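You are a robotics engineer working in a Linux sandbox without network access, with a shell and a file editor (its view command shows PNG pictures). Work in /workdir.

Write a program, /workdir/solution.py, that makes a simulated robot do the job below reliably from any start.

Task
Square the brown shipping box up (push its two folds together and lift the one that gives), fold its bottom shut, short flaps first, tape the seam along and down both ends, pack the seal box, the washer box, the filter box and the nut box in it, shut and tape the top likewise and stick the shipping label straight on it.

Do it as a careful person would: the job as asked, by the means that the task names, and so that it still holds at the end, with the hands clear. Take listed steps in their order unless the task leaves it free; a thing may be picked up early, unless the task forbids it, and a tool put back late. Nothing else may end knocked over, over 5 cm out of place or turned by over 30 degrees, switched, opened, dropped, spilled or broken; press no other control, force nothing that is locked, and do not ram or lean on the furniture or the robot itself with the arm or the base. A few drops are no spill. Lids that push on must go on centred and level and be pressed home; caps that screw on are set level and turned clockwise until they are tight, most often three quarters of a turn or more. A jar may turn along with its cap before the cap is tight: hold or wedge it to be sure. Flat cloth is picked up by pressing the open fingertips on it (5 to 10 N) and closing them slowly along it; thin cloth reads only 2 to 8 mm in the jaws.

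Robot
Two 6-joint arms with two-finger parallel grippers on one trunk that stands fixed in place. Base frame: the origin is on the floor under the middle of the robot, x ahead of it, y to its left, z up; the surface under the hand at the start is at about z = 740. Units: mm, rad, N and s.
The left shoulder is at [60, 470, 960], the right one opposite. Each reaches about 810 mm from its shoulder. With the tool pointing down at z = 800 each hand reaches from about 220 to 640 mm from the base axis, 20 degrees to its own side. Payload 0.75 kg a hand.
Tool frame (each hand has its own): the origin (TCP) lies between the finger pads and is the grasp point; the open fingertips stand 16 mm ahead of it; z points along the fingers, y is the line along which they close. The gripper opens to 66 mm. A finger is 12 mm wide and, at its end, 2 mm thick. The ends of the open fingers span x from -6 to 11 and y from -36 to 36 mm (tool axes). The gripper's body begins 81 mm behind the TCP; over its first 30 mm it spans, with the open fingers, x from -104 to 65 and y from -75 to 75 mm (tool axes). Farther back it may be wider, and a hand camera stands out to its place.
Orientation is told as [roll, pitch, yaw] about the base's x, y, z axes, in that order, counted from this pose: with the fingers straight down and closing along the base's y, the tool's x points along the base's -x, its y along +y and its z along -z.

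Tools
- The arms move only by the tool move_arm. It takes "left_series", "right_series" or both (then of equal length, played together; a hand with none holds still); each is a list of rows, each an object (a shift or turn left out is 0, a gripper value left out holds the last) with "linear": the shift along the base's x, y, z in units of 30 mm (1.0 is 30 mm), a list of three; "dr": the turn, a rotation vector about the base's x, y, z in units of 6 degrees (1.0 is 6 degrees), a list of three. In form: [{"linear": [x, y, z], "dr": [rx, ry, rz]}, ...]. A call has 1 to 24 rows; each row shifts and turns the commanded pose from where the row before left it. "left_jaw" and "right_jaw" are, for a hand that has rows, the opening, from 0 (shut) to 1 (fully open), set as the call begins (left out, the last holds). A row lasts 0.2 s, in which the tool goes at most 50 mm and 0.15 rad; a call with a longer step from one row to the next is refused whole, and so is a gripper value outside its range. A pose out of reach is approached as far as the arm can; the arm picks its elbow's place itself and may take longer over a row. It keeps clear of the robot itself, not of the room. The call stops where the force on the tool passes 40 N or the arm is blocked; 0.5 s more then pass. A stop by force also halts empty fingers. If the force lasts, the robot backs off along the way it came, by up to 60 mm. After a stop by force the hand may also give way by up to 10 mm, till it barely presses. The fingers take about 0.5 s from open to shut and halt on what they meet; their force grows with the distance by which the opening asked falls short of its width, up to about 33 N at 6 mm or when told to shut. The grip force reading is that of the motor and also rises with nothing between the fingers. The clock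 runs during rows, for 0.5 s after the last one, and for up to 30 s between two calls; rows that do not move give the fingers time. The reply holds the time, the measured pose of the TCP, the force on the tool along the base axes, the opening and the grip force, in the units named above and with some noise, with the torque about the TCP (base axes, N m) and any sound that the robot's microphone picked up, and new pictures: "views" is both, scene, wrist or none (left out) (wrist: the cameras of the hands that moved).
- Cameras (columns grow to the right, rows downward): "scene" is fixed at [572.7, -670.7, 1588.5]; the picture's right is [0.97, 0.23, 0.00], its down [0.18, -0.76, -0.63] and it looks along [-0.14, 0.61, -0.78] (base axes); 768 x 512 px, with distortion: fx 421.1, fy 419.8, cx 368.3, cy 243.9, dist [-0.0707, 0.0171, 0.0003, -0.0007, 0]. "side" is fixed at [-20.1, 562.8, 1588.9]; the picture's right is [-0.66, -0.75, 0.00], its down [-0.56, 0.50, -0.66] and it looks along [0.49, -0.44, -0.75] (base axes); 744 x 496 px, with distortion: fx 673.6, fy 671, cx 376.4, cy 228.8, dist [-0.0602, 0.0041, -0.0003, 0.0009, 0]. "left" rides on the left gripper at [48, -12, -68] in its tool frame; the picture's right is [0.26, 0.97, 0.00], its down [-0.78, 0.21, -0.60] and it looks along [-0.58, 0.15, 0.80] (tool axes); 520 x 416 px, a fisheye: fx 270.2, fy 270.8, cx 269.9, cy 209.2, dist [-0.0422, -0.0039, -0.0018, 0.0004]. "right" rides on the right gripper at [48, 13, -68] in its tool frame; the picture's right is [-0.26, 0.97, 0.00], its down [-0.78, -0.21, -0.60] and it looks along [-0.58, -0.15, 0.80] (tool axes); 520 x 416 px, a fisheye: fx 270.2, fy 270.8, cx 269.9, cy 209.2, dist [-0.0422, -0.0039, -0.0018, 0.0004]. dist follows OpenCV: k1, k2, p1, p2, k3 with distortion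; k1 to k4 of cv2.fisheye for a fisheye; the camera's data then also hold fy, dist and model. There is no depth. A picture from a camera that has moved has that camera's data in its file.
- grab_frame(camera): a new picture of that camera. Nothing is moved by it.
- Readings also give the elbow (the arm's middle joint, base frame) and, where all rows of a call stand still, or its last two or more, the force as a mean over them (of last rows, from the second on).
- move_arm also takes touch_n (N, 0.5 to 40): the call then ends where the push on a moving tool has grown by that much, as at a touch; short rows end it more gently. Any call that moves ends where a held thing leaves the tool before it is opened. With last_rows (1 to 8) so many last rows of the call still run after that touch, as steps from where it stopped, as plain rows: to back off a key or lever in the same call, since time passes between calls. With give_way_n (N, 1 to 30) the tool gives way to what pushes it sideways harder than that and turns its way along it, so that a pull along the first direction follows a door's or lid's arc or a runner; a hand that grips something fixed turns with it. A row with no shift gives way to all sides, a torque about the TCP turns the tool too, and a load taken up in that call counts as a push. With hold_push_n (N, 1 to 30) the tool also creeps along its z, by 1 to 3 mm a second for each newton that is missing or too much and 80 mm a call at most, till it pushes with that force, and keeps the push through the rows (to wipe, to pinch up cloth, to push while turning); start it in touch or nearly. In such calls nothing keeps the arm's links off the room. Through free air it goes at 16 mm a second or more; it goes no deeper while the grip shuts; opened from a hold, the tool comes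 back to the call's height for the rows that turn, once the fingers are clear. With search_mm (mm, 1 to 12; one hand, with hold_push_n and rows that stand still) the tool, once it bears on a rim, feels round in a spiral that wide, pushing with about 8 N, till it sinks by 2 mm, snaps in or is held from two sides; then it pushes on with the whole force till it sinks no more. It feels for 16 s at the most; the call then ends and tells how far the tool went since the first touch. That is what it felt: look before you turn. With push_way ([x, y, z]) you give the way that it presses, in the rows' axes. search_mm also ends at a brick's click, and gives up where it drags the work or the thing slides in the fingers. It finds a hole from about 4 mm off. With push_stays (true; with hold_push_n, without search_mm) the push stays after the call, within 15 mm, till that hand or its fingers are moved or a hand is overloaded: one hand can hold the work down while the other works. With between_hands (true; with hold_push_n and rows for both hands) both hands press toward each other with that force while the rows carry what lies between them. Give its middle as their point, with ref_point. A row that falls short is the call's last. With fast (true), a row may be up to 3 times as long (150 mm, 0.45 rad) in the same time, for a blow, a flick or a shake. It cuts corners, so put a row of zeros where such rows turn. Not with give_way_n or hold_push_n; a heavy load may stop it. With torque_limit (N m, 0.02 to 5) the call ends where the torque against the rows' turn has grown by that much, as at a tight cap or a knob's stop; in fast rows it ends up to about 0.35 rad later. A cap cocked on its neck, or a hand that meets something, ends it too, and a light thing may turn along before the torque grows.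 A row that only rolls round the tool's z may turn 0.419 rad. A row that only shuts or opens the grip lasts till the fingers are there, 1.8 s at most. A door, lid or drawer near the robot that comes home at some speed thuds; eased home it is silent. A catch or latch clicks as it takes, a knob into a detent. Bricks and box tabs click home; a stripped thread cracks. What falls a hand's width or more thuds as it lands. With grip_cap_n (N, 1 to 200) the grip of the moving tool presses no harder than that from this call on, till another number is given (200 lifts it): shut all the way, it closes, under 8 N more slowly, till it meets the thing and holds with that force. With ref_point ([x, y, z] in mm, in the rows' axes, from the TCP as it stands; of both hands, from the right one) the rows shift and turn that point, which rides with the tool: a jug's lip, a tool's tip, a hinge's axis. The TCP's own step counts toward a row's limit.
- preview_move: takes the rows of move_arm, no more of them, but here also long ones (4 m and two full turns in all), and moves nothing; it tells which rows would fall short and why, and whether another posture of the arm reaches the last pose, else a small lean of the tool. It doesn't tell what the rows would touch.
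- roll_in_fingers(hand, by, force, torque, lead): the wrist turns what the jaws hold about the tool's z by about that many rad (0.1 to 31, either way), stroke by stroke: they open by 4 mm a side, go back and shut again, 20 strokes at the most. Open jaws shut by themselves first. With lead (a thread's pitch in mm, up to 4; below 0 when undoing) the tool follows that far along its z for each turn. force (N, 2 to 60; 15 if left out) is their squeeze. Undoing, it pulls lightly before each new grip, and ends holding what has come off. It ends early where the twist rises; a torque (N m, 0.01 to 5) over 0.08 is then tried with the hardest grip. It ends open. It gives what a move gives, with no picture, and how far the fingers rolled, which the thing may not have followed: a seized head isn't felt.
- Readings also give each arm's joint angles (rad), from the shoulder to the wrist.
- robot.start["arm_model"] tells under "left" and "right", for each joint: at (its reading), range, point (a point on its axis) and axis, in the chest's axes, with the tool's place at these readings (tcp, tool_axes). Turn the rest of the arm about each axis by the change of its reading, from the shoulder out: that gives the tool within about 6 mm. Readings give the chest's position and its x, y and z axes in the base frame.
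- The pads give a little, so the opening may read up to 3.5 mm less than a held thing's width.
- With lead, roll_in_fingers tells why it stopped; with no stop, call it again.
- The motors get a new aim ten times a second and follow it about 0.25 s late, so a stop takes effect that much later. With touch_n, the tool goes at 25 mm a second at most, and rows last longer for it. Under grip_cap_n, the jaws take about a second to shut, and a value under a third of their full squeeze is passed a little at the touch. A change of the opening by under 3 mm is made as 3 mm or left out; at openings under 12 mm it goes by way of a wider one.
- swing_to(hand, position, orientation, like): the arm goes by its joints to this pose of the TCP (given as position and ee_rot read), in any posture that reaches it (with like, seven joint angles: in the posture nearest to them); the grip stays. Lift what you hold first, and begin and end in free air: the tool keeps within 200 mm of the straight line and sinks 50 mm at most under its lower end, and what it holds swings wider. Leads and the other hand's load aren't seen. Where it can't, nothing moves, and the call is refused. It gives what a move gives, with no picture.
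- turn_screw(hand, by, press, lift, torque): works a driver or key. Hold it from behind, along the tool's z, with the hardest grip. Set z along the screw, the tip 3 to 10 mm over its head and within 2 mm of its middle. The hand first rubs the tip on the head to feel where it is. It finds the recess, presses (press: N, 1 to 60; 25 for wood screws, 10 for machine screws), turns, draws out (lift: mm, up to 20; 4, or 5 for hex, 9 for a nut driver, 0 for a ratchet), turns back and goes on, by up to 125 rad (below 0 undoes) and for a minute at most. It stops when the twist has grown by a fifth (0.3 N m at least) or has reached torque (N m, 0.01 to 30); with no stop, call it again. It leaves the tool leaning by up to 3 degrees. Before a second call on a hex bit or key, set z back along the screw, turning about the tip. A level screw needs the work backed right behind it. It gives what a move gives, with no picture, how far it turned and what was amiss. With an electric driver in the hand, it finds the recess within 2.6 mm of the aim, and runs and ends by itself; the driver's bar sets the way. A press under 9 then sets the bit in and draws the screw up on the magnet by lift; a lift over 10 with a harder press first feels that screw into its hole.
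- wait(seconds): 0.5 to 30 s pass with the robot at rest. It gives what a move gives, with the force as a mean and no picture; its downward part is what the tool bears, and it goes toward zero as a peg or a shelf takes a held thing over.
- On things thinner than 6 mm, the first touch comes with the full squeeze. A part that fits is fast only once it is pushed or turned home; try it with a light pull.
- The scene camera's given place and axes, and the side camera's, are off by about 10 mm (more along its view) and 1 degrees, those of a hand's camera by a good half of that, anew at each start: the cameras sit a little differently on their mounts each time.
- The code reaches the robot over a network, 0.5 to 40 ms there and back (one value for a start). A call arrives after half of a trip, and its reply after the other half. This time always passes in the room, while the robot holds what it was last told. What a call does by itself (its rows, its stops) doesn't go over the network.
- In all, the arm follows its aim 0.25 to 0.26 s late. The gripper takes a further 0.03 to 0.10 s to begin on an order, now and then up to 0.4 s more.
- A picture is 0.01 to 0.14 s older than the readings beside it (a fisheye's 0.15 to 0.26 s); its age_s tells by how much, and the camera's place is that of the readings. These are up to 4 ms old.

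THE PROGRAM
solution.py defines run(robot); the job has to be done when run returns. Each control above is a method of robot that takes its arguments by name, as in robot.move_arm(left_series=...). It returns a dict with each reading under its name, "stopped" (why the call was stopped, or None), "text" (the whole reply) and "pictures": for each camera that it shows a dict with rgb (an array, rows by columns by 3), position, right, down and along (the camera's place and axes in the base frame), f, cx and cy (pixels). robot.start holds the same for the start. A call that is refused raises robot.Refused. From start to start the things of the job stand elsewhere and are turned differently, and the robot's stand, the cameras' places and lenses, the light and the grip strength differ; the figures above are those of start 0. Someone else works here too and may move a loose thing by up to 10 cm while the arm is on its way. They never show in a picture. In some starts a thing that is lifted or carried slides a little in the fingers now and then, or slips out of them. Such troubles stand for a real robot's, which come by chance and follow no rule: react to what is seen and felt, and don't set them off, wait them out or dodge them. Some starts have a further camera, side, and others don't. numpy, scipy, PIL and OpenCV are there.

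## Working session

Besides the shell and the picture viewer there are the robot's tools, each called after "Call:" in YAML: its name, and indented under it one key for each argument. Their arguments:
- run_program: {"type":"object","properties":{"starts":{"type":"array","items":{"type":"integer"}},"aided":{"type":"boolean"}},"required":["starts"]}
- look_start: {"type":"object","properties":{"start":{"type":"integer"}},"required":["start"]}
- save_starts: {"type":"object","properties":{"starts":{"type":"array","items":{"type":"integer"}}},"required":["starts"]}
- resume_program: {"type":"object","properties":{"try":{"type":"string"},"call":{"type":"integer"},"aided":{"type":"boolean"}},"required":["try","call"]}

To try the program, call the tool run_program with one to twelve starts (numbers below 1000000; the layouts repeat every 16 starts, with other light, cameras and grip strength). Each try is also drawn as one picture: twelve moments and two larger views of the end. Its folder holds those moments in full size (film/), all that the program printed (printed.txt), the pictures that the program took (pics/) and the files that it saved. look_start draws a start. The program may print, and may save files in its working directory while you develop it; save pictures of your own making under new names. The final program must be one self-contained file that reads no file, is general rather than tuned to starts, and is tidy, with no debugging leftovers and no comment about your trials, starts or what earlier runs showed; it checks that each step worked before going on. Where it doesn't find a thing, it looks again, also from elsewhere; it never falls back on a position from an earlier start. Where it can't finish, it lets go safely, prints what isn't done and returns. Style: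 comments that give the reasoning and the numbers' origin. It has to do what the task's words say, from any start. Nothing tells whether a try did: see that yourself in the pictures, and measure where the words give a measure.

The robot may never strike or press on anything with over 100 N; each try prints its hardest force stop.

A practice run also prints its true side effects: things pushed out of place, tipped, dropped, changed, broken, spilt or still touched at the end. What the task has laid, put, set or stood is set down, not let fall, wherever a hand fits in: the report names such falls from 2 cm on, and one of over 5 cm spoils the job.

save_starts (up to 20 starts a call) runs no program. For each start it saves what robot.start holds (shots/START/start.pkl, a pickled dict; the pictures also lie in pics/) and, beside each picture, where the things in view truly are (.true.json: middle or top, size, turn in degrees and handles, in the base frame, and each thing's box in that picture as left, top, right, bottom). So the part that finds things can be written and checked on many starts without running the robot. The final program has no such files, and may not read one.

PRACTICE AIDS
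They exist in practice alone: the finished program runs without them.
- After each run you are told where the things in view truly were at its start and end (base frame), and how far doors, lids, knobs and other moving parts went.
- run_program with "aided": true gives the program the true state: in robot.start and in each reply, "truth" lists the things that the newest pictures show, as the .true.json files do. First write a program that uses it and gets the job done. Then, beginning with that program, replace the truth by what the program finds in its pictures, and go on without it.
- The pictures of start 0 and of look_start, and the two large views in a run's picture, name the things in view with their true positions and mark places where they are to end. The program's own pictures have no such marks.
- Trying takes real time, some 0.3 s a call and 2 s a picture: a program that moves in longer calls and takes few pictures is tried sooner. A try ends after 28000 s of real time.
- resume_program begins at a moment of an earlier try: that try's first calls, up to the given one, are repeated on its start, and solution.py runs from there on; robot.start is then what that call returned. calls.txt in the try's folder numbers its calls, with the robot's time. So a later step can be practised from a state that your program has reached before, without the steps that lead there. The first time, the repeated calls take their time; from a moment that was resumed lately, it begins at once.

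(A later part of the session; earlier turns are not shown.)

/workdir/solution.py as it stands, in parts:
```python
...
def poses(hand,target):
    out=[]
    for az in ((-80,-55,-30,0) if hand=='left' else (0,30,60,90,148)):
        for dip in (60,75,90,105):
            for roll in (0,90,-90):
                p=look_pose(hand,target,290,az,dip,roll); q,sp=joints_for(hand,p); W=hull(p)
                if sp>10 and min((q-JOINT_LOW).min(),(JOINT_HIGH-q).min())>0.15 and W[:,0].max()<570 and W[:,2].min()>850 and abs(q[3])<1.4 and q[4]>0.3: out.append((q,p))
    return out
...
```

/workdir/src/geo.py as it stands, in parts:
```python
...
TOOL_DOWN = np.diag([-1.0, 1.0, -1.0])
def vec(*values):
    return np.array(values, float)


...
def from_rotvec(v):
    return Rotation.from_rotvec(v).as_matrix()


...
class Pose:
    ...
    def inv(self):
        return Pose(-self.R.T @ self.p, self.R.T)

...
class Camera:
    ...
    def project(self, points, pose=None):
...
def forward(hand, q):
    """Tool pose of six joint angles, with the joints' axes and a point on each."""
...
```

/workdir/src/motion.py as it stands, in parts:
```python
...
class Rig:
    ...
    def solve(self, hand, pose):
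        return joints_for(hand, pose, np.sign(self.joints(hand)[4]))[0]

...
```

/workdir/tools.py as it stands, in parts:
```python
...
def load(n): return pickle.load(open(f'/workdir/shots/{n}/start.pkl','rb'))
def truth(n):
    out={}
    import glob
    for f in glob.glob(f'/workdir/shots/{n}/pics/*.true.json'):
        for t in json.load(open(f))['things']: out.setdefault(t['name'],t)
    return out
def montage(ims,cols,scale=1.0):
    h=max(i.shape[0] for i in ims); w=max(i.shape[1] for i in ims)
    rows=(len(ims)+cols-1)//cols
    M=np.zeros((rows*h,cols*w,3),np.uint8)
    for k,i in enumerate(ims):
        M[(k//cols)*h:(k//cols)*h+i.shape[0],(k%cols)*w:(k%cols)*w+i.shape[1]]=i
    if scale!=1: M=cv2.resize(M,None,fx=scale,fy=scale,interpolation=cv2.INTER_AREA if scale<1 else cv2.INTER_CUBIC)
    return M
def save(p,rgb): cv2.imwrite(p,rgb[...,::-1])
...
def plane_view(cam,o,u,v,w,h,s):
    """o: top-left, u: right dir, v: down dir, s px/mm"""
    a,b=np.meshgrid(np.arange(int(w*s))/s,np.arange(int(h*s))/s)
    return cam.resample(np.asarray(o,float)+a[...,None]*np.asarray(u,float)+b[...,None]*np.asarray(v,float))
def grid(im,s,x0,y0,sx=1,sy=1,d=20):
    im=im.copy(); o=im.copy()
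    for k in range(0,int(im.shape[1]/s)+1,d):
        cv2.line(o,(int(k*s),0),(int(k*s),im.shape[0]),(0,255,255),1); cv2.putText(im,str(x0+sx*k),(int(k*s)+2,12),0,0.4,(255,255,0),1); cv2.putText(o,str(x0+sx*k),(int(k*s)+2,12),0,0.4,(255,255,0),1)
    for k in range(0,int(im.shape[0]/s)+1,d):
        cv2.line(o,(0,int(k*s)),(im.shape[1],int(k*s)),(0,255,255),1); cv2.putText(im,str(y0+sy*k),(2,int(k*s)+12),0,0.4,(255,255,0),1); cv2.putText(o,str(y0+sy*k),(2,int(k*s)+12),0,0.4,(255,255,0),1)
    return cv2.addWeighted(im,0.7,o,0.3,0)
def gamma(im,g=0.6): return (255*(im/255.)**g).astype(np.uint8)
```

View /workdir/tmp/v.png

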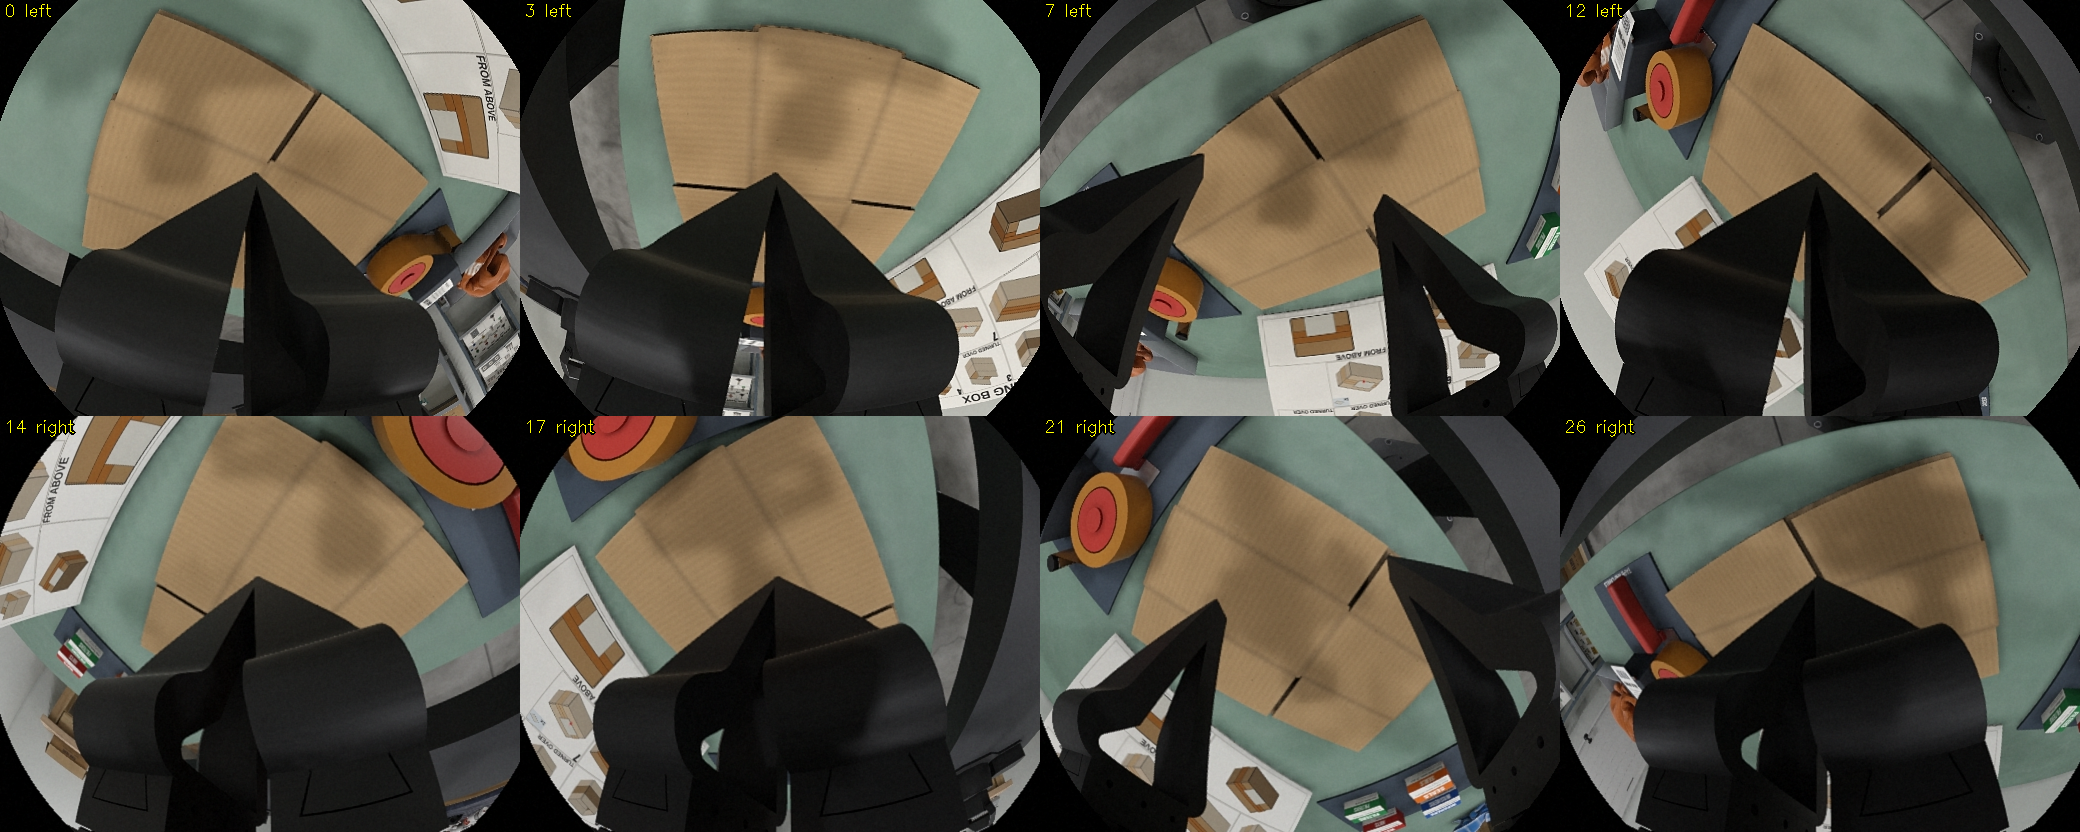

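```bash
cd /workdir && cat > src/vision.py <<'E'
from geo import *

CORNERS = np.array([(x, y, z) for x in (-1, 1) for y in (-1, 1) for z in (-1, 1)], float)


def ramp(value, low, high):
    return np.clip((value - low) / (high - low), 0, 1)


def sample(image, uv):
    uv = uv.astype(np.float32)
    return cv2.remap(image, uv[..., 0], uv[..., 1], cv2.INTER_LINEAR)


class View(Camera):
    """A picture with the colour measures that tell the things apart."""

    def __init__(self, pic, slack=(8.0, 1.0)):
        super().__init__(pic)
        self.slack = np.repeat([slack[0], np.radians(slack[1])], 3)
        self.image = cv2.GaussianBlur(self.rgb.astype(np.float32), (0, 0), 0.8)
        r, g, b = np.moveaxis(np.log(self.image + 6), -1, 0)
        self.red, self.blue = r - g, b - g
        self.light = self.image.max(-1)
        self.known = np.maximum(ramp(self.light, 40, 75), ramp(np.abs(r - b), 0.15, 0.3) * ramp(self.light, 12, 25))

    def cardboard(self):
        return ramp(self.red - self.blue, 0.18, 0.32) * ramp(self.red, -0.02, 0.06) * ramp(self.red, 0.75, 0.55)


class Slabs:
    """Cuboids, for any number of hypotheses at once: middles (n, k, 3), axes (n, k, 3, 3), half sizes (k, 3)."""

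    def __init__(self, p, R, half):
        self.p, self.R, self.half = p, R, np.asarray(half, float)

    def moved(self, p, R):
        return Slabs(p[:, None] + np.einsum('nij,nkj->nki', R, self.p), R[:, None] @ self.R, self.half)

    def points(self, index, local):
        return self.p[:, index] + np.einsum('nmij,mj->nmi', self.R[:, index], local)

    def cast(self, eye, rays):
        """Distance along each ray to the first cuboid, and the normal of the face met."""
        o = np.einsum('kij,ki->kj', self.R[0], eye - self.p[0])[:, None]
        d = rays @ self.R[0] + 1e-9
        a, b = (-self.half[:, None] - o) / d, (self.half[:, None] - o) / d
        enter = np.minimum(a, b)
        t = enter.max(-1)
        t[(t > np.maximum(a, b).min(-1)) | (t < 0)] = 1e6
        k, n = t.argmin(0), np.arange(len(rays))
        return t[k, n], self.R[0][k, :, enter[k, n].argmax(-1)]

    def outline(self, eye, spacing, margin):
        """Points of the edges that show from `eye`: cuboid, place in it, outward direction, and whether the edge
        stands against the background."""
        index, local, along = [], [], []
        for k, half in enumerate(self.half):
            o = (eye - self.p[0, k]) @ self.R[0, k]
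            for i, j, l in ((0, 1, 2), (1, 2, 0), (2, 0, 1)):
                n = int(2 * half[i] / spacing)
                for a, b in ((1, 1), (1, -1), (-1, 1), (-1, -1)):
                    if n and (a * o[j] > half[j]) != (b * o[l] > half[l]):
                        q = np.empty((n, 3))
                        q[:, i], q[:, j], q[:, l] = (2 * np.arange(n) + 1 - n) / n * half[i], a * half[j], b * half[l]
                        index += [k] * n
                        local.append(q)
                        along += [self.R[0, k, :, i]] * n
        index, local = np.array(index), np.vstack(local)
        ray = self.points(index, local)[0] - eye
        far = np.linalg.norm(ray, axis=1)
        ray /= far[:, None]
        out = np.cross(ray, along)
        out *= (np.sign((out * (eye - self.p[0, index])).sum(1)) / (np.linalg.norm(out, axis=1) + 1e-9))[:, None]
        near, inner = self.cast(eye, ray - out * (0.3 / far)[:, None])
        beyond, outer = self.cast(eye, ray + out * np.maximum(margin, 4.0 / far)[:, None])
        rim = beyond > 1e5
        step = (beyond > far + 12) | (np.abs((inner * outer).sum(1)) < 0.8)
        keep = (near > far - 3) & (beyond > far - 12) & (rim | step)
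        return index[keep], local[keep], out[keep], rim[keep]


def find_edges(view, paint, uv, normal, rim, reach):
    """Along each normal, the offset of the likeliest edge and how far to trust it."""
    steps = np.arange(-reach - 4, reach + 5)
    line = uv[:, None] + steps[:, None] * normal[:, None]
    colour, inside, known = sample(view.image, line), sample(paint, line), sample(view.known, line)
    change = np.linalg.norm(colour[:, 2:] - colour[:, :-2], axis=-1) / (np.linalg.norm(colour[:, 1:-1], axis=-1) + 30)
    before = np.maximum(inside[:, :-8], inside[:, 2:-6])
    after, seen = np.minimum(inside[:, 8:], inside[:, 6:-2]), np.maximum(known[:, 8:], known[:, 6:-2])
    gate = np.where(rim[:, None], before * (1 - after) * seen, 0.5 * inside[:, :-8] * inside[:, 8:])
    peak = (change[:, 3:-3] >= change[:, 2:-4]) & (change[:, 3:-3] >= change[:, 4:-2])
    trust = gate * ramp(change[:, 3:-3], 0.03, 0.12) * peak
    best = (trust * np.exp(-(steps[4:-4] / reach) ** 2)).argmax(1)
    n = np.arange(len(uv))
    a, b, c = (change[n, best + k] for k in (2, 3, 4))
    return best - reach + np.clip(0.5 * (a - c) / (a - 2 * b + c - 1e-9), -0.5, 0.5), trust[n, best], known[:, reach + 4]


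def corrected(pose, error):
    return Pose(pose.p + error[:3], from_rotvec(error[3:]) @ pose.R)


class Fit:
    """Fits a shape's edges to pictures by damped least squares. The cameras' places are let go as well, within
    their slack. `spread` says how far each value may lie from `guess`; 0 holds it."""

    def __init__(self, views, paints, shape, guess, spread, start=None, reaches=(16, 10, 6, 4, 3), spacing=10.0):
        guess, spread = np.array(guess, float), np.array(spread, float)
        free = np.flatnonzero(spread)
        self.x = np.array(guess if start is None else start, float)
        self.errors = np.zeros((len(views), 6))
        prior = np.concatenate([spread[free]] + [view.slack for view in views]) ** -2.0
        for reach in reaches:
            for _ in range(2):
                J, r, w, self.support = self._linearise(views, paints, shape, free, reach, spacing)
                off = np.r_[(self.x - guess)[free], self.errors.ravel()]
                step = np.zeros(len(prior))
                for scale in (0.6, 0.35, 0.2):
                    # Neighbouring points err together, so each counts as if it were good to 2 pixels only.
                    weight = w / 4 / (1 + ((r - J @ step) / max(0.8, scale * reach)) ** 2) ** 2
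                    H = J.T @ (J * weight[:, None]) + np.diag(prior)
                    step = np.linalg.solve(H, J.T @ (weight * r) - prior * off)
                self.x[free] += step[:len(free)]
                self.errors += step[len(free):].reshape(-1, 6)
        self.doubt = np.zeros(len(guess))
        self.doubt[free] = np.sqrt(np.diag(np.linalg.inv(H)))[:len(free)]
        self.poses = [corrected(view.pose, e) for view, e in zip(views, self.errors)]

    def _linearise(self, views, paints, shape, free, reach, spacing):
        trials = np.tile(self.x, (len(free) + 1, 1))
        trials[np.arange(1, len(trials)), free] += 0.01
        body = shape(trials)
        rows, offsets, weights, support, self.marks = [], [], [], [], []
        for v, (view, paint) in enumerate(zip(views, paints)):
            pose = corrected(view.pose, self.errors[v])
            index, local, out, rim = body.outline(pose.p, spacing, 2 / view.f[0])
            points = body.points(index, local)
            uv = view.project(points[0], pose)
            slope = np.stack([view.project(points[0] + 0.01 * axis, pose) - uv for axis in np.eye(3)], -1) * 100
            tangent = np.einsum('mij,mj->mi', slope, np.cross(out, points[0] - pose.p))
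            normal = tangent[:, ::-1] * [1, -1] / (np.linalg.norm(tangent, axis=1, keepdims=True) + 1e-9)
            pull = np.einsum('mi,mij->mj', normal, slope)
            sign = np.sign((pull * out).sum(1))[:, None]
            normal, pull = normal * sign, pull * sign
            offset, trust, known = find_edges(view, paint, uv, normal, rim, reach)
            J = np.zeros((len(uv), len(free) + 6 * len(views)))
            J[:, :len(free)] = np.einsum('nmi,mi->mn', points[1:] - points[0], pull) * 100
            J[:, len(free) + 6 * v:][:, :6] = np.hstack([-pull, np.cross(pull, points[0] - pose.p)])
            rows.append(J)
            offsets.append(offset)
            weights.append(trust)
            good = (trust > 0.2) & (np.abs(offset) < 2)
            support.append((int((good & rim).sum()), int((rim & (good | (known > 0.7))).sum())))
            self.marks.append((uv, rim, good, trust))
        return np.vstack(rows), np.concatenate(offsets), np.concatenate(weights), support
E
cat > src/shapes.py <<'E'
from vision import *

INNER_L, INNER_W, FLAP, BOARD = 110.0, 75.0, 76.0, 3.5
# Half lengths of walls and flaps, and half heights to the creases: the two ends first, then the two sides.
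WALL_HALF, FLAP_HALF, CREASE = vec(75, 75, 110, 110), vec(72.35, 72.35, 111.5, 111.5), vec(47, 47, 51, 51)


def turns(axis, degrees):
    return Rotation.from_rotvec(np.radians(degrees)[:, None] * axis).as_matrix()


def box_slabs(corner, up, down):
    """Walls and flaps (left, right, near, far) about the box's middle, for corner angles and flap angles."""
    n = len(corner)
    c, s, o = np.cos(np.radians(corner)), np.sin(np.radians(corner)), np.zeros(n)
    across, end, x, y = np.column_stack([-c, s, o]), np.column_stack([s, c, o]), np.tile(X, (n, 1)), np.tile(Y, (n, 1))
    out, along = np.stack([-end, end, -y, y], 1), np.stack([across, across, x, x], 1)
    middle = np.stack([-INNER_L * x, INNER_L * x, -INNER_W * across, INNER_W * across], 1) + BOARD / 2 * out
    p, R = [middle], [np.stack([along, out, np.broadcast_to(Z, out.shape)], -1)]
    for way, angles in ((Z, up), (-Z, down)):
        c, s = np.cos(np.radians(angles))[..., None], np.sin(np.radians(angles))[..., None]
        p.append(middle + CREASE[:, None] * way + FLAP / 2 * (c * way - s * out))
        R.append(np.stack([along, c * out + s * way, c * way - s * out], -1))
    flaps = [(h, BOARD / 2, FLAP / 2) for h in FLAP_HALF]
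    return Slabs(np.hstack(p), np.concatenate(R, 1), [(h, BOARD / 2, k) for h, k in zip(WALL_HALF, CREASE)] + 2 * flaps)


LYING = np.column_stack([Y, Z, X])


def lying_box(v):
    """Values: x, y and z of the table under the middle of the wall that lies on it, yaw, corner angle."""
    n = len(v)
    body = box_slabs(v[:, 4], np.zeros((n, 4)), np.zeros((n, 4)))
    body.p = body.p - body.p[:, 2:3] + BOARD / 2 * Y
    return body.moved(v[:, :3], turns(Z, v[:, 3]) @ LYING)
E
cat >> tools.py <<'E'
def marks(view,fit,v=0,s=1.0,crop=None):
    im=cv2.resize(gamma(view.rgb,0.75),None,fx=s,fy=s,interpolation=cv2.INTER_CUBIC)
    for uv,rim,good,tr in zip(*fit.marks[v]):
        if np.abs(uv).max()<5000: cv2.circle(im,tuple(np.round(((uv+.5)*s-.5)*16).astype(int)),20,((0,255,0) if rim else (0,255,255)) if good else ((255,0,0) if rim else (255,0,255)),-1,cv2.LINE_AA,4)
    return im
E
cat > tmp/m.py <<'E'
from tools import *
from shapes import *
import time
np.set_printoptions(precision=1,suppress=True,linewidth=200)
ims=[]
for st,b in ((4,(410,50,-90)),(1,(388,7,-77)),(10,(427,35,-90))):
  D=pickle.load(open(f'runs/065_start{st}/cal.pk','rb'))
  for i,(h,pic,rd_,T) in enumerate(D):
    if i%3==0 and st!=1: continue
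    v=View(pic,(30,6)); t=time.time()
    f=Fit([v],[v.cardboard()],lying_box,[b[0],b[1],740,b[2]+90,2],[0]*5,reaches=(30,20,12,6,4,3))
    H=Pose(rd_[h+'_position'],Rotation.from_euler('xyz',rd_[h+'_ee_rot']).as_matrix()@TOOL_DOWN)
    Ht=f.poses[0]@v.pose.inv()@H
    if rd_[h+'_gripper_width']>30: print(st,i,h[0],'tcp',Ht.p-H.p,'rot',np.degrees(f.errors[0,3:]),'tool',H.R.T@np.degrees(f.errors[0,3:]),f.support,'q',np.delete(rd_[h+'_joint angles'],2),'%.2f'%(time.time()-t))
    if st==1 and i in(1,4,7,14,17,21): ims.append(marks(v,f,0,1.3))
save('tmp/v.png',montage(ims,3))
E
./py tmp/m.py
```

```text
4 1 l tcp [-2.3 -1.3 -3.5] rot [-1.   0.7 -0.1] tool [ 0.7 -0.9  0.3] [(124, 141)] q [ 0.7  0.8  0.8  0.2  1.7 -0.8] 0.06
4 2 l tcp [ 4.  -3.4 -3.3] rot [-0.8  1.6  0.3] tool [ 1.6 -0.5 -0.7] [(105, 120)] q [ 0.8  0.3  1.8  0.2  0.8 -0.7] 0.06
4 4 l tcp [ 4.2 -1.1 -3.7] rot [-0.7  2.   0.3] tool [ 2.1 -0.3 -0.2] [(113, 131)] q [ 0.9  0.5  1.4  0.   1.3 -0.5] 0.06
4 5 l tcp [ 5.3  0.  -3.7] rot [-0.3  1.9  0.5] tool [ 1.9 -0.2 -0.5] [(114, 130)] q [ 1.   0.4  1.6 -0.2  1.  -0.4] 0.06
4 7 l tcp [-0.9 -0.2 -6.1] rot [-0.4  0.1  0.4] tool [ 0.2 -0.3 -0.4] [(83, 108)] q [ 1.   0.3  1.9 -0.   0.7  0.1] 0.06
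4 8 l tcp [ 3.3  1.1 -1.7] rot [-0.4  1.3  0.1] tool [ 1.   1.  -0.1] [(98, 105)] q [ 1.1  0.6  1.2 -0.   1.4  0.6] 0.06
4 10 l tcp [ 3.7  3.6 -1.1] rot [-0.3  1.3 -0.5] tool [0.3 1.3 0.6] [(99, 105)] q [ 1.2  0.9  0.6 -0.   1.6  1.2] 0.06
4 11 l tcp [ 3.3  2.8 -1.6] rot [-0.1  1.1  0.2] tool [-0.1  1.  -0.4] [(100, 111)] q [1.1 0.6 1.2 0.1 1.1 1.3] 0.05
4 13 l tcp [ 3.9  2.7 -7.6] rot [0.7 0.  0.9] tool [-0.7 -0.8 -0.6] [(86, 97)] q [ 1.2  0.5  1.5 -0.2  0.7  2. ] 0.05
4 16 r tcp [1.  2.6 4.3] rot [-0.7 -0.8  2.4] tool [ 0.1  0.8 -2.5] [(103, 123)] q [ 0.6  0.3  1.8  0.3  0.9 -1.1] 0.05
4 19 r tcp [ 1.4 -0.   5.7] rot [-0.9 -0.1  2.4] tool [ 0.2  0.3 -2.5] [(107, 121)] q [ 1.   0.3  1.8 -0.2  1.  -0.5] 0.06
4 22 r tcp [ 4.2 -1.4  5.4] rot [-0.3 -0.2  2.4] tool [ 0.3  0.2 -2.4] [(76, 87)] q [ 0.9  0.4  1.6  0.   1.2 -0.1] 0.06
4 25 r tcp [ 4.4 -0.4  6. ] rot [-0.8 -0.7  1.9] tool [ 0.8 -0.2 -2. ] [(101, 105)] q [1.  0.4 1.6 0.2 1.  1. ] 0.05
1 1 l tcp [ 6.8 -3.  -3. ] rot [-1.  -2.6 -3.9] tool [-2.7  0.6  3.9] [(101, 119)] q [ 0.8  0.9  0.7  0.   1.6 -1.3] 0.05
1 2 l tcp [ 8.8 -5.  -0. ] rot [-0.7 -2.4 -4.5] tool [-2.4 -0.4  4.5] [(96, 109)] q [ 0.9  0.5  1.4 -0.1  1.  -1.2] 0.05
1 4 l tcp [ 5.2 -1.8  0.5] rot [-0.7 -2.1 -4.6] tool [-2.1 -1.7  4.3] [(98, 112)] q [ 1.1  0.5  1.5 -0.2  1.1 -0.4] 0.05
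1 5 l tcp [ 1.6  3.2 -1.2] rot [-1.  -2.1 -4.2] tool [-1.1 -2.   4.2] [(113, 124)] q [1.1 0.6 1.1 0.  1.4 0.1] 0.05
1 7 l tcp [-4.9  3.1 -3.4] rot [-0.8 -2.5 -4.2] tool [-0.6 -2.5  4.2] [(104, 116)] q [ 1.1  0.8  0.9 -0.   1.5  0.6] 0.05
1 8 l tcp [-5.1  1.6 -3.1] rot [-0.4 -2.4 -4.7] tool [ 0.3 -2.4  4.8] [(97, 115)] q [ 1.3  0.6  1.4 -0.2  1.   0.8] 0.05
1 10 l tcp [-9.1 -0.8 -0.4] rot [-0.7 -2.2 -4.2] tool [ 1.1 -1.   4.6] [(106, 115)] q [1.2 0.7 1.  0.  1.2 1.3] 0.05
1 11 l tcp [-9.5 -1.1 -0.5] rot [-0.3 -1.4 -3.5] tool [ 1.2 -1.4  3.2] [(102, 105)] q [ 1.3  1.   0.6 -0.3  1.5  1.4] 0.05
1 13 l tcp [-10.7 -10.1  -2.9] rot [ 0.8 -1.8 -3.4] tool [1.3 0.2 3.7] [(87, 102)] q [ 1.3  1.   0.5 -0.4  1.3  2.4] 0.05
1 15 r tcp [-2.2 -5.9  3.8] rot [ 1.6 -0.3 -0.3] tool [ 1.5 -0.5  0.3] [(81, 94)] q [ 0.6  0.7  1.   0.   1.5 -2. ] 0.05
1 16 r tcp [-2.2 -4.6  3.4] rot [ 1.7  0.2 -0.4] tool [ 0.6 -1.6  0.3] [(94, 113)] q [ 0.6  0.5  1.4  0.   1.3 -1.5] 0.05
1 18 r tcp [-9.5 -0.7  5.8] rot [ 1.4  0.7 -0.3] tool [-0.7 -1.3  0.6] [(65, 76)] q [ 0.9  0.1  2.  -0.2  0.9 -0.6] 0.05
1 19 r tcp [0.6 0.6 7.5] rot [ 1.8  1.  -0.6] tool [-1.8 -1.1  0.3] [(84, 103)] q [ 0.7  0.3  1.6  0.3  1.3 -0.4] 0.05
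1 21 r tcp [-6.5  4.9  2. ] rot [ 2.1  0.4 -0.3] tool [-1.4 -1.6 -0.2] [(85, 98)] q [ 0.9  0.6  1.2 -0.   1.7 -0.1] 0.05
1 22 r tcp [-5.9  3.5  4.9] rot [1.8 1.6 0.3] tool [-2.2 -0.7 -0.2] [(87, 90)] q [ 1.1  0.3  1.8 -0.3  1.1  0.2] 0.05
1 24 r tcp [-2.6  6.9  8.4] rot [ 1.7  0.3 -0.8] tool [-1.7  0.1  0.8] [(104, 110)] q [1.  0.3 1.8 0.2 0.9 0.9] 0.05
1 25 r tcp [-4.4 10.   5. ] rot [ 1.6  0.4 -0.5] tool [-1.6  0.4  0.5] [(87, 97)] q [ 1.1  0.5  1.3 -0.   1.3  1.1] 0.05
1 27 r tcp [-2.5  6.3  7. ] rot [ 1.2  0.6 -0.1] tool [-0.1  1.2  0.7] [(108, 123)] q [ 1.2  0.5  1.6 -0.5  0.8  2.6] 0.05
10 1 l tcp [-0.1  0.1  2. ] rot [ 1.6  0.1 -0.9] tool [0.  1.6 0.9] [(102, 127)] q [ 0.8  0.4  1.7  0.2  0.9 -0.7] 0.05
10 2 l tcp [3.5 1.  4.2] rot [ 1.8 -0.2 -0.5] tool [-0.5  1.8  0.4] [(120, 137)] q [ 0.9  0.6  1.2  0.   1.4 -0.5] 0.05
10 4 l tcp [-0.3  2.1  1.9] rot [ 1.9 -1.4 -0.5] tool [-2.2  0.8  0.5] [(73, 82)] q [1.  0.6 1.2 0.  1.4 0. ] 0.05
10 5 l tcp [-1.6  2.2  0. ] rot [ 1.7 -1.3 -0.9] tool [-1.8  0.7  1.3] [(92, 115)] q [ 1.   0.4  1.8 -0.   0.8  0.1] 0.05
10 7 l tcp [-0.8  1.9  3. ] rot [ 1.8 -1.3 -0.3] tool [-2.  -0.2  0.9] [(91, 99)] q [ 1.2  0.5  1.5 -0.2  0.9  0.8] 0.05
10 8 l tcp [-0.8 -1.6  2.2] rot [ 2.6  0.5 -0.5] tool [-2.7  0.3  0.4] [(107, 112)] q [1.  0.4 1.6 0.3 0.6 1. ] 0.05
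10 10 l tcp [ 1.4 -5.1  5. ] rot [ 2.6 -1.   1.5] tool [-3.  -1.  -0.8] [(86, 97)] q [ 1.3  0.9  0.9 -0.3  1.4  1.3] 0.05
10 11 l tcp [-1.3  4.5  1.3] rot [ 2.2 -0.7  0.1] tool [-1.4 -1.7  0.4] [(56, 69)] q [ 1.2  0.9  0.6 -0.1  1.4  1.8] 0.05
10 13 l tcp [-1.3  4.1  2.3] rot [ 1.7 -0.5  0.3] tool [-0.4 -1.7  0.6] [(85, 96)] q [ 1.3  0.9  0.8 -0.4  1.1  2.4] 0.05
10 16 r tcp [ 0.4 -8.3 -8.2] rot [ 0.2 -0.1 -0.5] tool [ 0.  -0.2  0.5] [(113, 125)] q [ 0.7  0.4  1.5  0.   1.3 -0.8] 0.05
10 19 r tcp [-6.1 -0.5 -8.5] rot [-0.4 -0.2 -0.5] tool [ 0.4 -0.1  0.6] [(91, 123)] q [ 0.5  0.6  1.3  0.5  1.5 -0.6] 0.05
10 22 r tcp [-1.4 -7.5 -6.2] rot [ 0.1  0.4 -0.6] tool [-0.4  0.1  0.6] [(83, 94)] q [ 0.9  0.4  1.6  0.   1.2 -0.2] 0.05
10 25 r tcp [-6.8 -4.  -8.3] rot [ 0.  -0.2 -0.6] tool [-0.1 -0.2  0.6] [(109, 120)] q [0.9 0.8 0.8 0.1 1.8 0.4] 0.05
```

View /workdir/tmp/v.png

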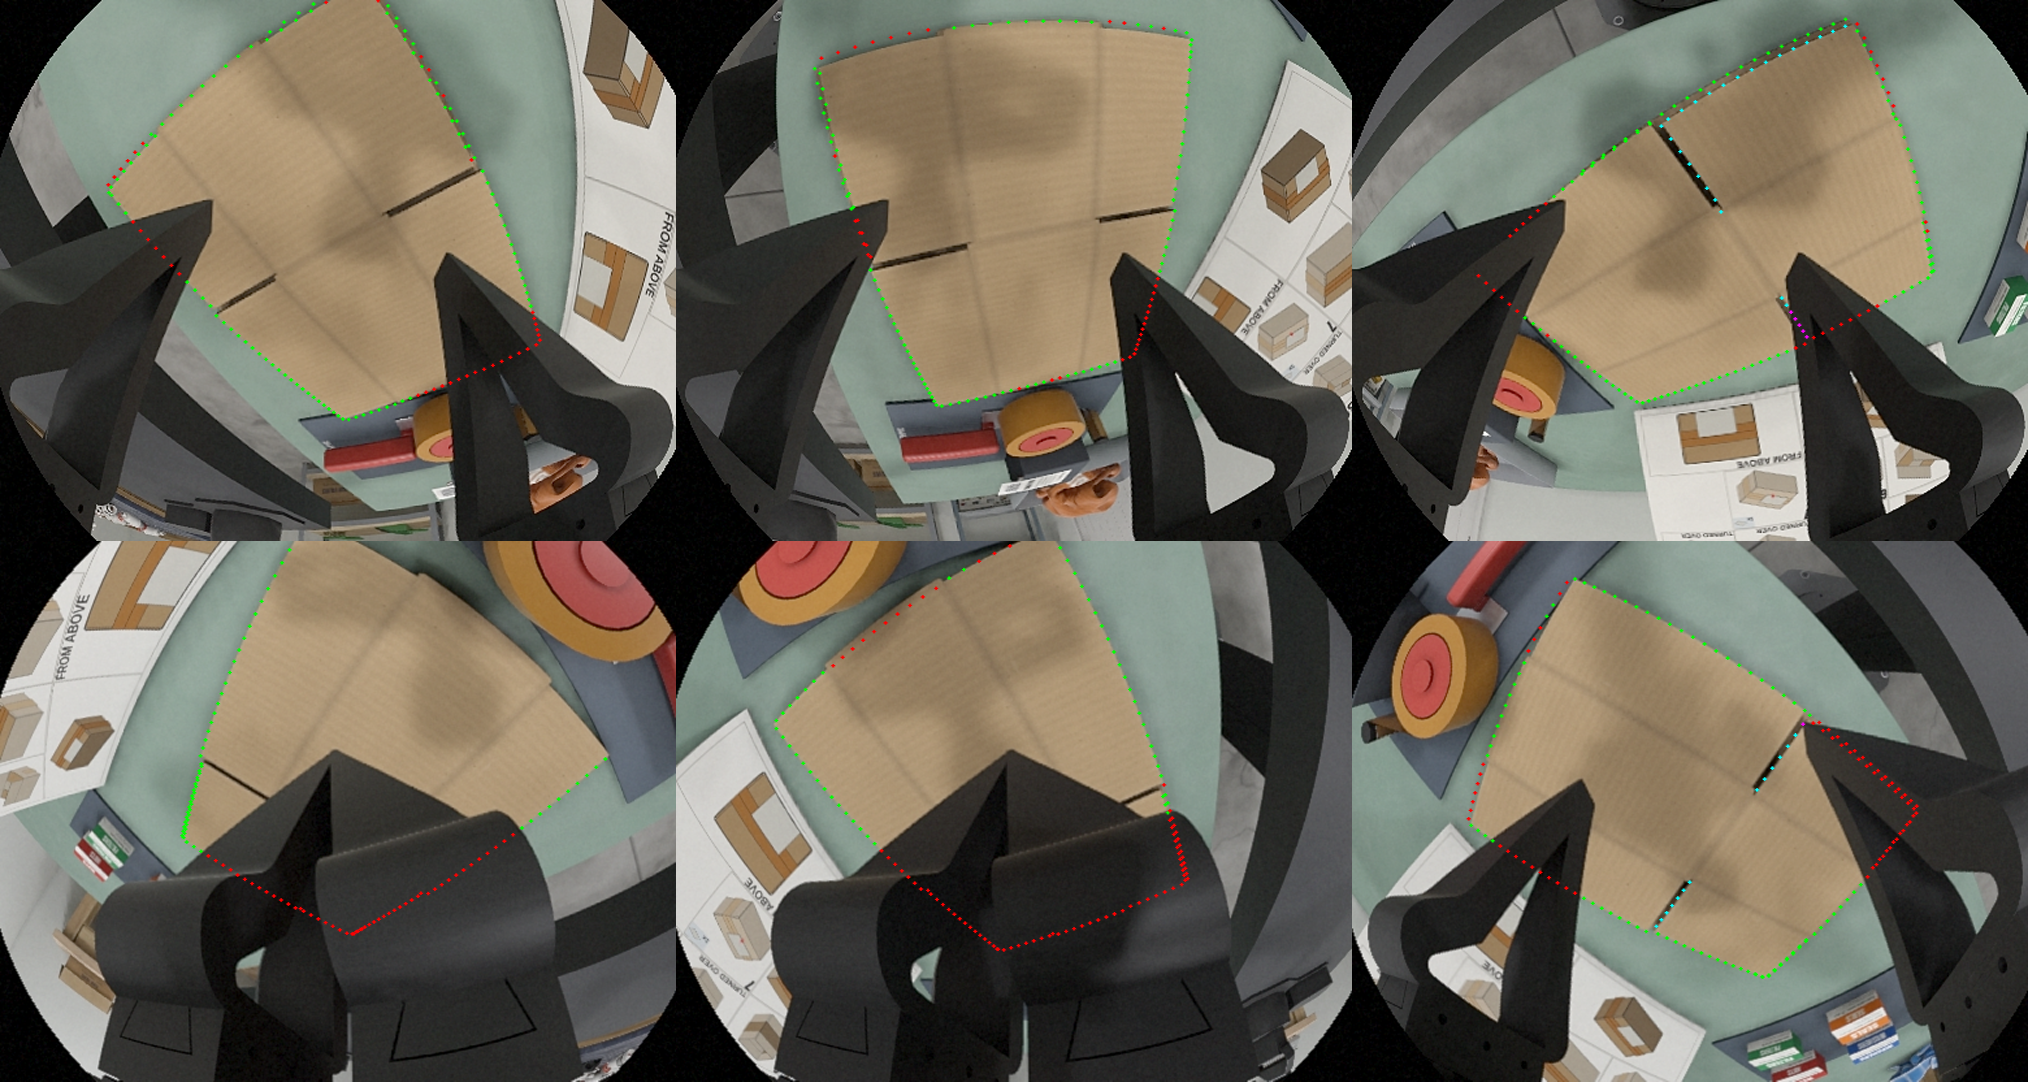

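```bash
cd /workdir && cat > tmp/m.py <<'E'
from tools import *
from shapes import *
import shapes
from scipy.optimize import least_squares
np.set_printoptions(precision=2,suppress=True,linewidth=200)
V=[]
for st,b in ((4,(410,50,-90)),(1,(388,7,-77)),(10,(427,35,-90))):
  D=pickle.load(open(f'runs/065_start{st}/cal.pk','rb'))
  for i,(h,pic,rd_,T) in enumerate(D):
    if rd_[h+'_gripper_width']<30: continue
    v=View(pic,(30,6)); x=[b[0],b[1],740,b[2]+90,2]
    f=Fit([v],[v.cardboard()],lying_box,x,[0]*5,reaches=(30,20,12,6,4,3)); v.pose=f.poses[0]; V.append((v,v.cardboard(),x))
# mean offset (mm) per model edge
acc={}
for v,paint,x in V:
    body=lying_box(np.array([x],float)); idx,loc,out,rim=body.outline(v.pose.p,5,2/v.f[0])
    P=body.points(idx,loc)[0]; uv=v.project(P); d=v.project(P+out*0.5)-uv; sc=np.linalg.norm(d,axis=1)/0.5; n=d/np.linalg.norm(d,axis=1,keepdims=True)
    off,tr,kn=find_edges(v,paint,uv,n,rim,6)
    for k,l,o,t,r,s in zip(idx,loc,off,tr,rim,sc):
        if t>0.5 and r:
            u=np.round(l/body.half[k],3); key=(int(k),)+tuple(int(a) if abs(a)==1 else 0 for a in u); acc.setdefault(key,[]).append(o/s)
nm=['Lw','Rw','Nw','Fw','Lu','Ru','Nu','Fu','Ld','Rd','Nd','Fd']
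for k in sorted(acc):
    if len(acc[k])>60: print(nm[k[0]],k[1:],len(acc[k]),np.percentile(acc[k],[25,50,75]))
v,_,x=V[1]; F=Pose([410,50,0])
ims=[plane_view(V[i][0],[410-140,50+125,z],X,-Y,280,400,2.4) for i,z in ((2,752),(10,748))]
save('tmp/v.png',montage([grid(gamma(i,.8),2.4,-140,125,1,-1,20) for i in ims],2))
E
./py tmp/m.py
```

```text
Rw (-1, 1, 0) 763 [-0.2   0.08  0.59]
Fw (-1, 1, 0) 794 [0.21 1.   4.3 ]
Ru (-1, 1, 0) 576 [-0.42 -0.15  0.05]
Ru (0, 1, 1) 1175 [-0.06  0.07  0.3 ]
Nu (0, -1, 1) 199 [-1.08 -0.43 -0.05]
Nu (1, -1, 0) 309 [-3.79 -3.25 -1.14]
Fu (-1, 1, 0) 636 [-1.85 -0.92 -0.31]
Fu (0, 1, 1) 1784 [-0.09  0.02  0.14]
Rd (-1, 1, 0) 552 [-0.22 -0.07  0.15]
Rd (0, 1, 1) 556 [0.06 0.22 0.79]
Nd (0, -1, 1) 478 [-2.25 -0.34 -0.09]
Nd (0, 1, 1) 679 [-0.66  0.02  0.72]
Nd (1, -1, 0) 368 [-3.71 -2.58 -0.92]
Fd (-1, 1, 0) 592 [-0.91 -0.19  0.02]
Fd (0, -1, 1) 636 [-0.12  0.06  0.34]
Fd (0, 1, 1) 998 [-0.08  0.02  0.13]
```

View /workdir/tmp/v.png

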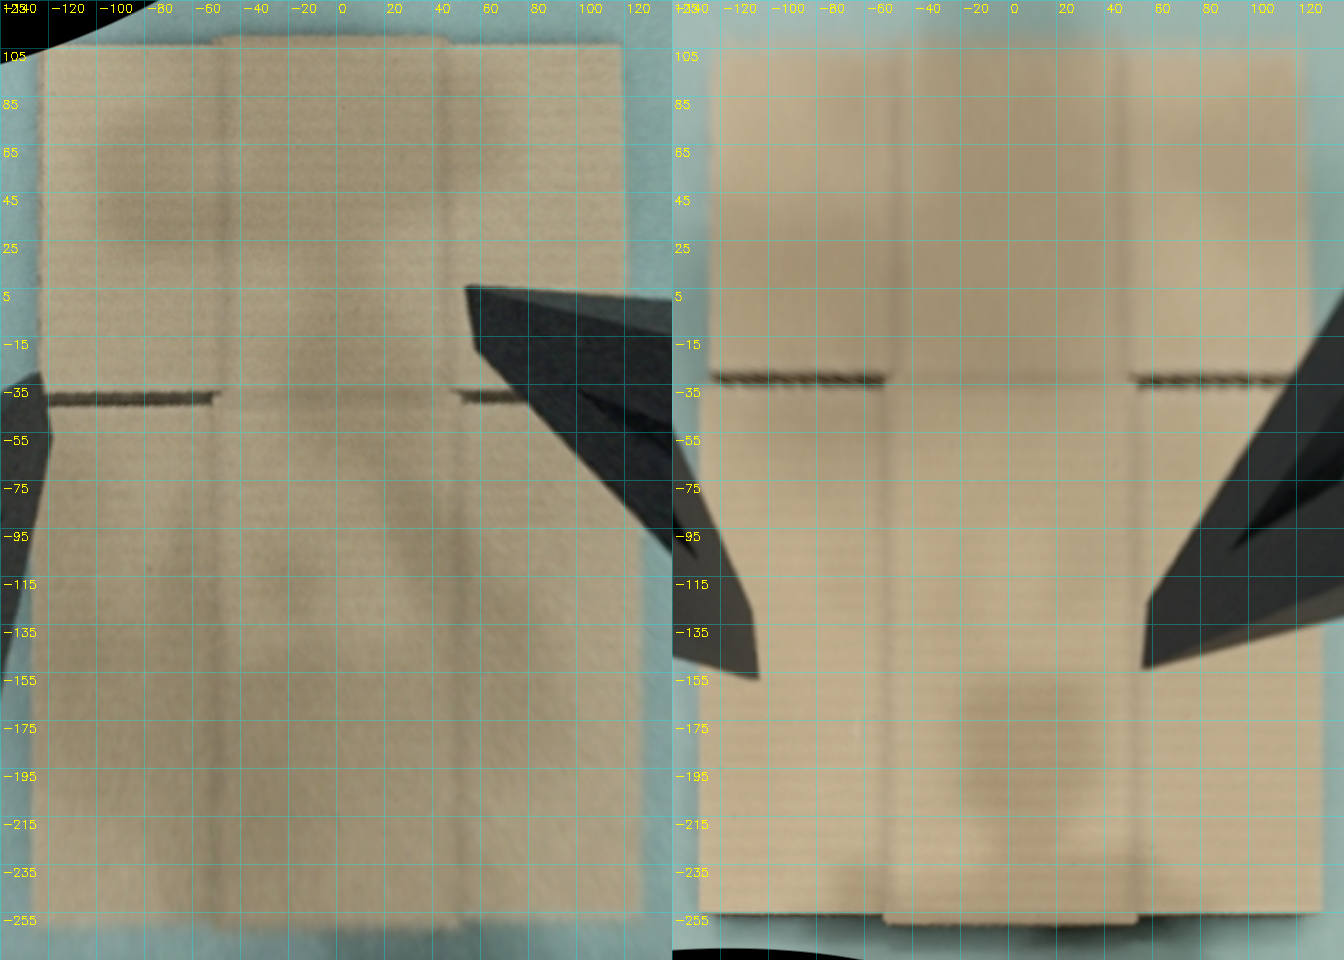

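```bash
cd /workdir && sed -i 's/111.5, 111.5)/107.35, 107.35)/' src/shapes.py && cat > tmp/m.py <<'E'
from tools import *
from shapes import *
from scipy.optimize import least_squares
np.set_printoptions(precision=1,suppress=True,linewidth=200)
out={}
for st,b in ((4,(410,50,-90)),(1,(388,7,-77)),(10,(427,35,-90))):
  D=pickle.load(open(f'runs/065_start{st}/cal.pk','rb'))
  for hand in ('left','right'):
    S=[]
    for i,(h,pic,rd_,T) in enumerate(D):
      if rd_[h+'_gripper_width']<30 or h!=hand: continue
      v=View(pic,(30,6)); x=[b[0],b[1],740,b[2]+90,2]
      f=Fit([v],[v.cardboard()],lying_box,x,[0]*5,reaches=(30,20,12,6,4,3))
      H=Pose(rd_[h+'_position'],Rotation.from_euler('xyz',rd_[h+'_ee_rot']).as_matrix()@TOOL_DOWN)
      S.append((H,H.inv()@v.pose,f.poses[0],np.delete(rd_[h+'_joint angles'],2),f.support[0]))
    pts=np.array([(b[0]+x,b[1]+y,748) for x in (-120,120) for y in (-250,100)],float)
    def res(model,p):
        r=[]
        for H,C,Ct,q,_ in S:
            m=model(p,H,q)@corrected(C,p[:6]*[1,1,1,.01745,.01745,.01745])
            r.append((m.inv()@pts-Ct.inv()@pts).ravel())
        return np.array(r)
    def A(p,H,q): return Pose(H.p+p[6:9],from_rotvec(np.radians(p[9:12]))@H.R)
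    def B(p,H,q):
        a=forward(hand,q)[0]; c=forward(hand,q+np.radians(p[6:12]))[0]; return Pose(H.p+c.p-a.p+p[12:15],c.R@a.R.T@H.R)
    def B2(p,H,q):
        a=forward(hand,q)[0]; c=forward(hand,q+np.radians(p[6:12]))[0]; return Pose(H.p+p[12:15],c.R@a.R.T@H.R)
    for nm,m,n in (('const',A,12),('joints',B,15),('jrot',B2,15)):
        s=least_squares(lambda p:np.r_[res(m,p).ravel(),p[:6]/[6,6,6,.7,.7,.7],p[6:]/8],np.zeros(n))
        print(st,hand,len(S),nm,'rms %.2f'%np.sqrt((res(m,s.x)**2).mean()),'eye',s.x[:6],'rest',s.x[6:])
    print('    support',[s[4] for s in S])
E
./py tmp/m.py
```

```text
4 left 9 const rms 1.06 eye [-1.4  3.4  8.1  0.1 -0.7  1.6] rest [ 0.8  2.1  2.5 -0.   1.5  1.8]
4 left 9 joints rms 0.38 eye [-0.7  2.7  4.4  0.3 -0.7 -0. ] rest [-0.4  0.1 -0.3  1.   1.  -0.6  1.4 -1.3 -1.7]
4 left 9 jrot rms 0.66 eye [-1.5  2.3  6.4  0.3 -0.7  0. ] rest [-0.6 -0.2 -0.2  1.1  1.2 -0.7  0.9  1.7  0.9]
    support [(123, 125), (124, 134), (113, 119), (111, 115), (91, 91), (94, 98), (93, 94), (98, 100), (91, 95)]
4 right 9 const rms 0.71 eye [-2.4 -1.7 -5.4 -0.3 -0.2 -1. ] rest [ 0.3  0.7 -2.6 -0.8 -0.9  1.3]
4 right 9 joints rms 0.51 eye [-2.6 -0.6 -4.8 -0.  -0.1 -0. ] rest [-0.1  0.6 -0.3 -1.  -0.3 -2.  -3.5  1.5  2. ]
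4 right 9 jrot rms 0.64 eye [-2.7 -0.4 -5.1 -0.1 -0.1 -0. ] rest [ 0.2  0.2  0.2 -1.1 -0.3 -1.8  0.6  0.6 -2.2]
    support [(100, 112), (122, 137), (119, 122), (110, 119), (85, 88), (85, 86), (90, 96), (94, 95), (100, 104)]
1 left 9 const rms 1.43 eye [ 8.5  7.7 -4.6 -0.2 -0.4  1.7] rest [-1.5 -7.6 -7.  -0.5 -2.1 -2.5]
1 left 9 joints rms 0.62 eye [ 6.6  4.8  2.1 -0.6 -0.3 -0. ] rest [ 0.8 -0.  -0.5 -1.3 -1.2 -3.2 -2.3  1.7 -4.7]
1 left 9 jrot rms 1.09 eye [ 7.9  5.9 -0.9 -0.5 -0.3  0. ] rest [ 0.9 -0.4 -0.4 -1.4 -0.8 -3.  -2.3 -7.2 -3.3]
    support [(95, 105), (104, 109), (107, 112), (106, 113), (99, 101), (95, 100), (101, 106), (95, 97), (100, 102)]
1 right 9 const rms 1.05 eye [ 3.4  2.5 -9.6 -0.5 -0.1 -0.8] rest [-1.5  5.2 -6.9  1.5  0.  -1. ]
1 right 9 joints rms 0.35 eye [ 2.4  2.  -2.6 -0.6 -0.2 -0. ] rest [-0.4  0.1 -0.4  0.9 -0.9 -0.4 -5.6  1.1 -0.5]
1 right 9 jrot rms 0.64 eye [ 2.9  2.6 -5.9 -0.6 -0.2 -0. ] rest [-0.6 -0.  -0.   0.9 -1.2 -0.7 -2.1  4.9 -3.2]
    support [(85, 92), (95, 110), (75, 76), (86, 100), (88, 90), (88, 90), (98, 101), (93, 94), (77, 82)]
10 left 9 const rms 2.25 eye [-2.  -1.2  6.6 -0.3 -0.5 -2.6] rest [-3.6  1.8  7.7  2.4 -0.8 -2.7]
10 left 9 joints rms 1.29 eye [-0.2  0.2 -5.6 -0.6 -0.1  0. ] rest [-0.2  0.2 -0.8 -1.5  1.9 -0.1 -3.9 -5.6 -5.7]
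10 left 9 jrot rms 1.45 eye [-0.1 -0.7 -1.  -0.7 -0.4  0. ] rest [ 1.5 -0.5 -0.5 -1.5  2.7  1.6 -0.2  1.   0.5]
    support [(128, 141), (110, 124), (68, 69), (87, 99), (81, 93), (100, 105), (78, 82), (64, 70), (90, 95)]
10 right 9 const rms 0.55 eye [ 4.1 -1.   6.8  0.1  0.1  0.3] rest [-1.7  0.9 -2.5  0.1 -0.2 -0.2]
10 right 9 joints rms 0.47 eye [ 3.8 -0.9  8.7  0.1  0.1  0. ] rest [ 0.1  0.3 -0.2  0.  -0.3  0.7 -1.4 -1.6  0.7]
10 right 9 jrot rms 0.45 eye [ 3.8 -1.6  8.1  0.1  0.2  0. ] rest [-0.4  0.1  0.1 -0.1 -0.5  0.2 -2.   0.8 -1.1]
    support [(114, 114), (122, 123), (122, 124), (86, 110), (94, 97), (72, 72), (93, 94), (108, 108), (108, 109)]
```

```bash
cd /workdir && cat > tmp/m.py <<'E'
from tools import *
from shapes import *
ims=[]
for n,h in ((0,'left'),(3,'right')):
    s=load(n); v=View(s['pictures'][h])
    H=Pose(s[h+'_position'],Rotation.from_euler('xyz',s[h+'_ee_rot']).as_matrix()@TOOL_DOWN)
    C=H.inv()@v.pose; print(C.p,C.R.round(3), s[h+'_gripper_width'])
    for sy in (-1,1):
        im=plane_view(v,H@vec(-35,sy*33,25),H.R[:,0],-H.R[:,2],70,70,7)
        ims.append(grid(gamma(im,0.45),7,-35,25,1,-1,10))
D=pickle.load(open('runs/065_start1/cal.pk','rb'))
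for i,c in ((4,(130,130,200,200)),(4,(320,175,390,245)),(3,(220,160,290,230)),(21,(335,130,405,200))):
    im=D[i][1]['rgb'][c[1]:c[3],c[0]:c[2]]; ims.append(gamma(cv2.resize(im,None,fx=7,fy=7,interpolation=cv2.INTER_CUBIC),0.45))
save('tmp/v.png',montage(ims,4))
for n in range(16):
    s=load(n); print(n,[(np.round((Pose(s[h+'_position'],Rotation.from_euler('xyz',s[h+'_ee_rot']).as_matrix()@TOOL_DOWN).inv()@s['pictures'][h]['position'],1).tolist(),s['pictures'][h]['f'],s['pictures'][h]['cx']) for h in ('left','right')],np.round(s['chest position'],1),truth(n)['brown shipping box']['foot_top_z'])
E
./py tmp/m.py
```

```text
  File "/workdir/tmp/m.py", line 16
    s=load(n); print(n,[(np.round((Pose(s[h+'_position'],Rotation.from_euler('xyz',s[h+'_ee_rot']).as_matrix()@TOOL_DOWN).inv()@s['pictures'][h]['position'],1).tolist(),s['pictures'][h]['f'],s['pictures'][h]['cx']) for h in ('left','right')],np.round(s['chest position'],1),truth(n)['brown shipping box']['foot_top_z'])
                                                                                                                                                                                                                                                ^
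SyntaxError: closing parenthesis ']' does not match opening parenthesis '('
```

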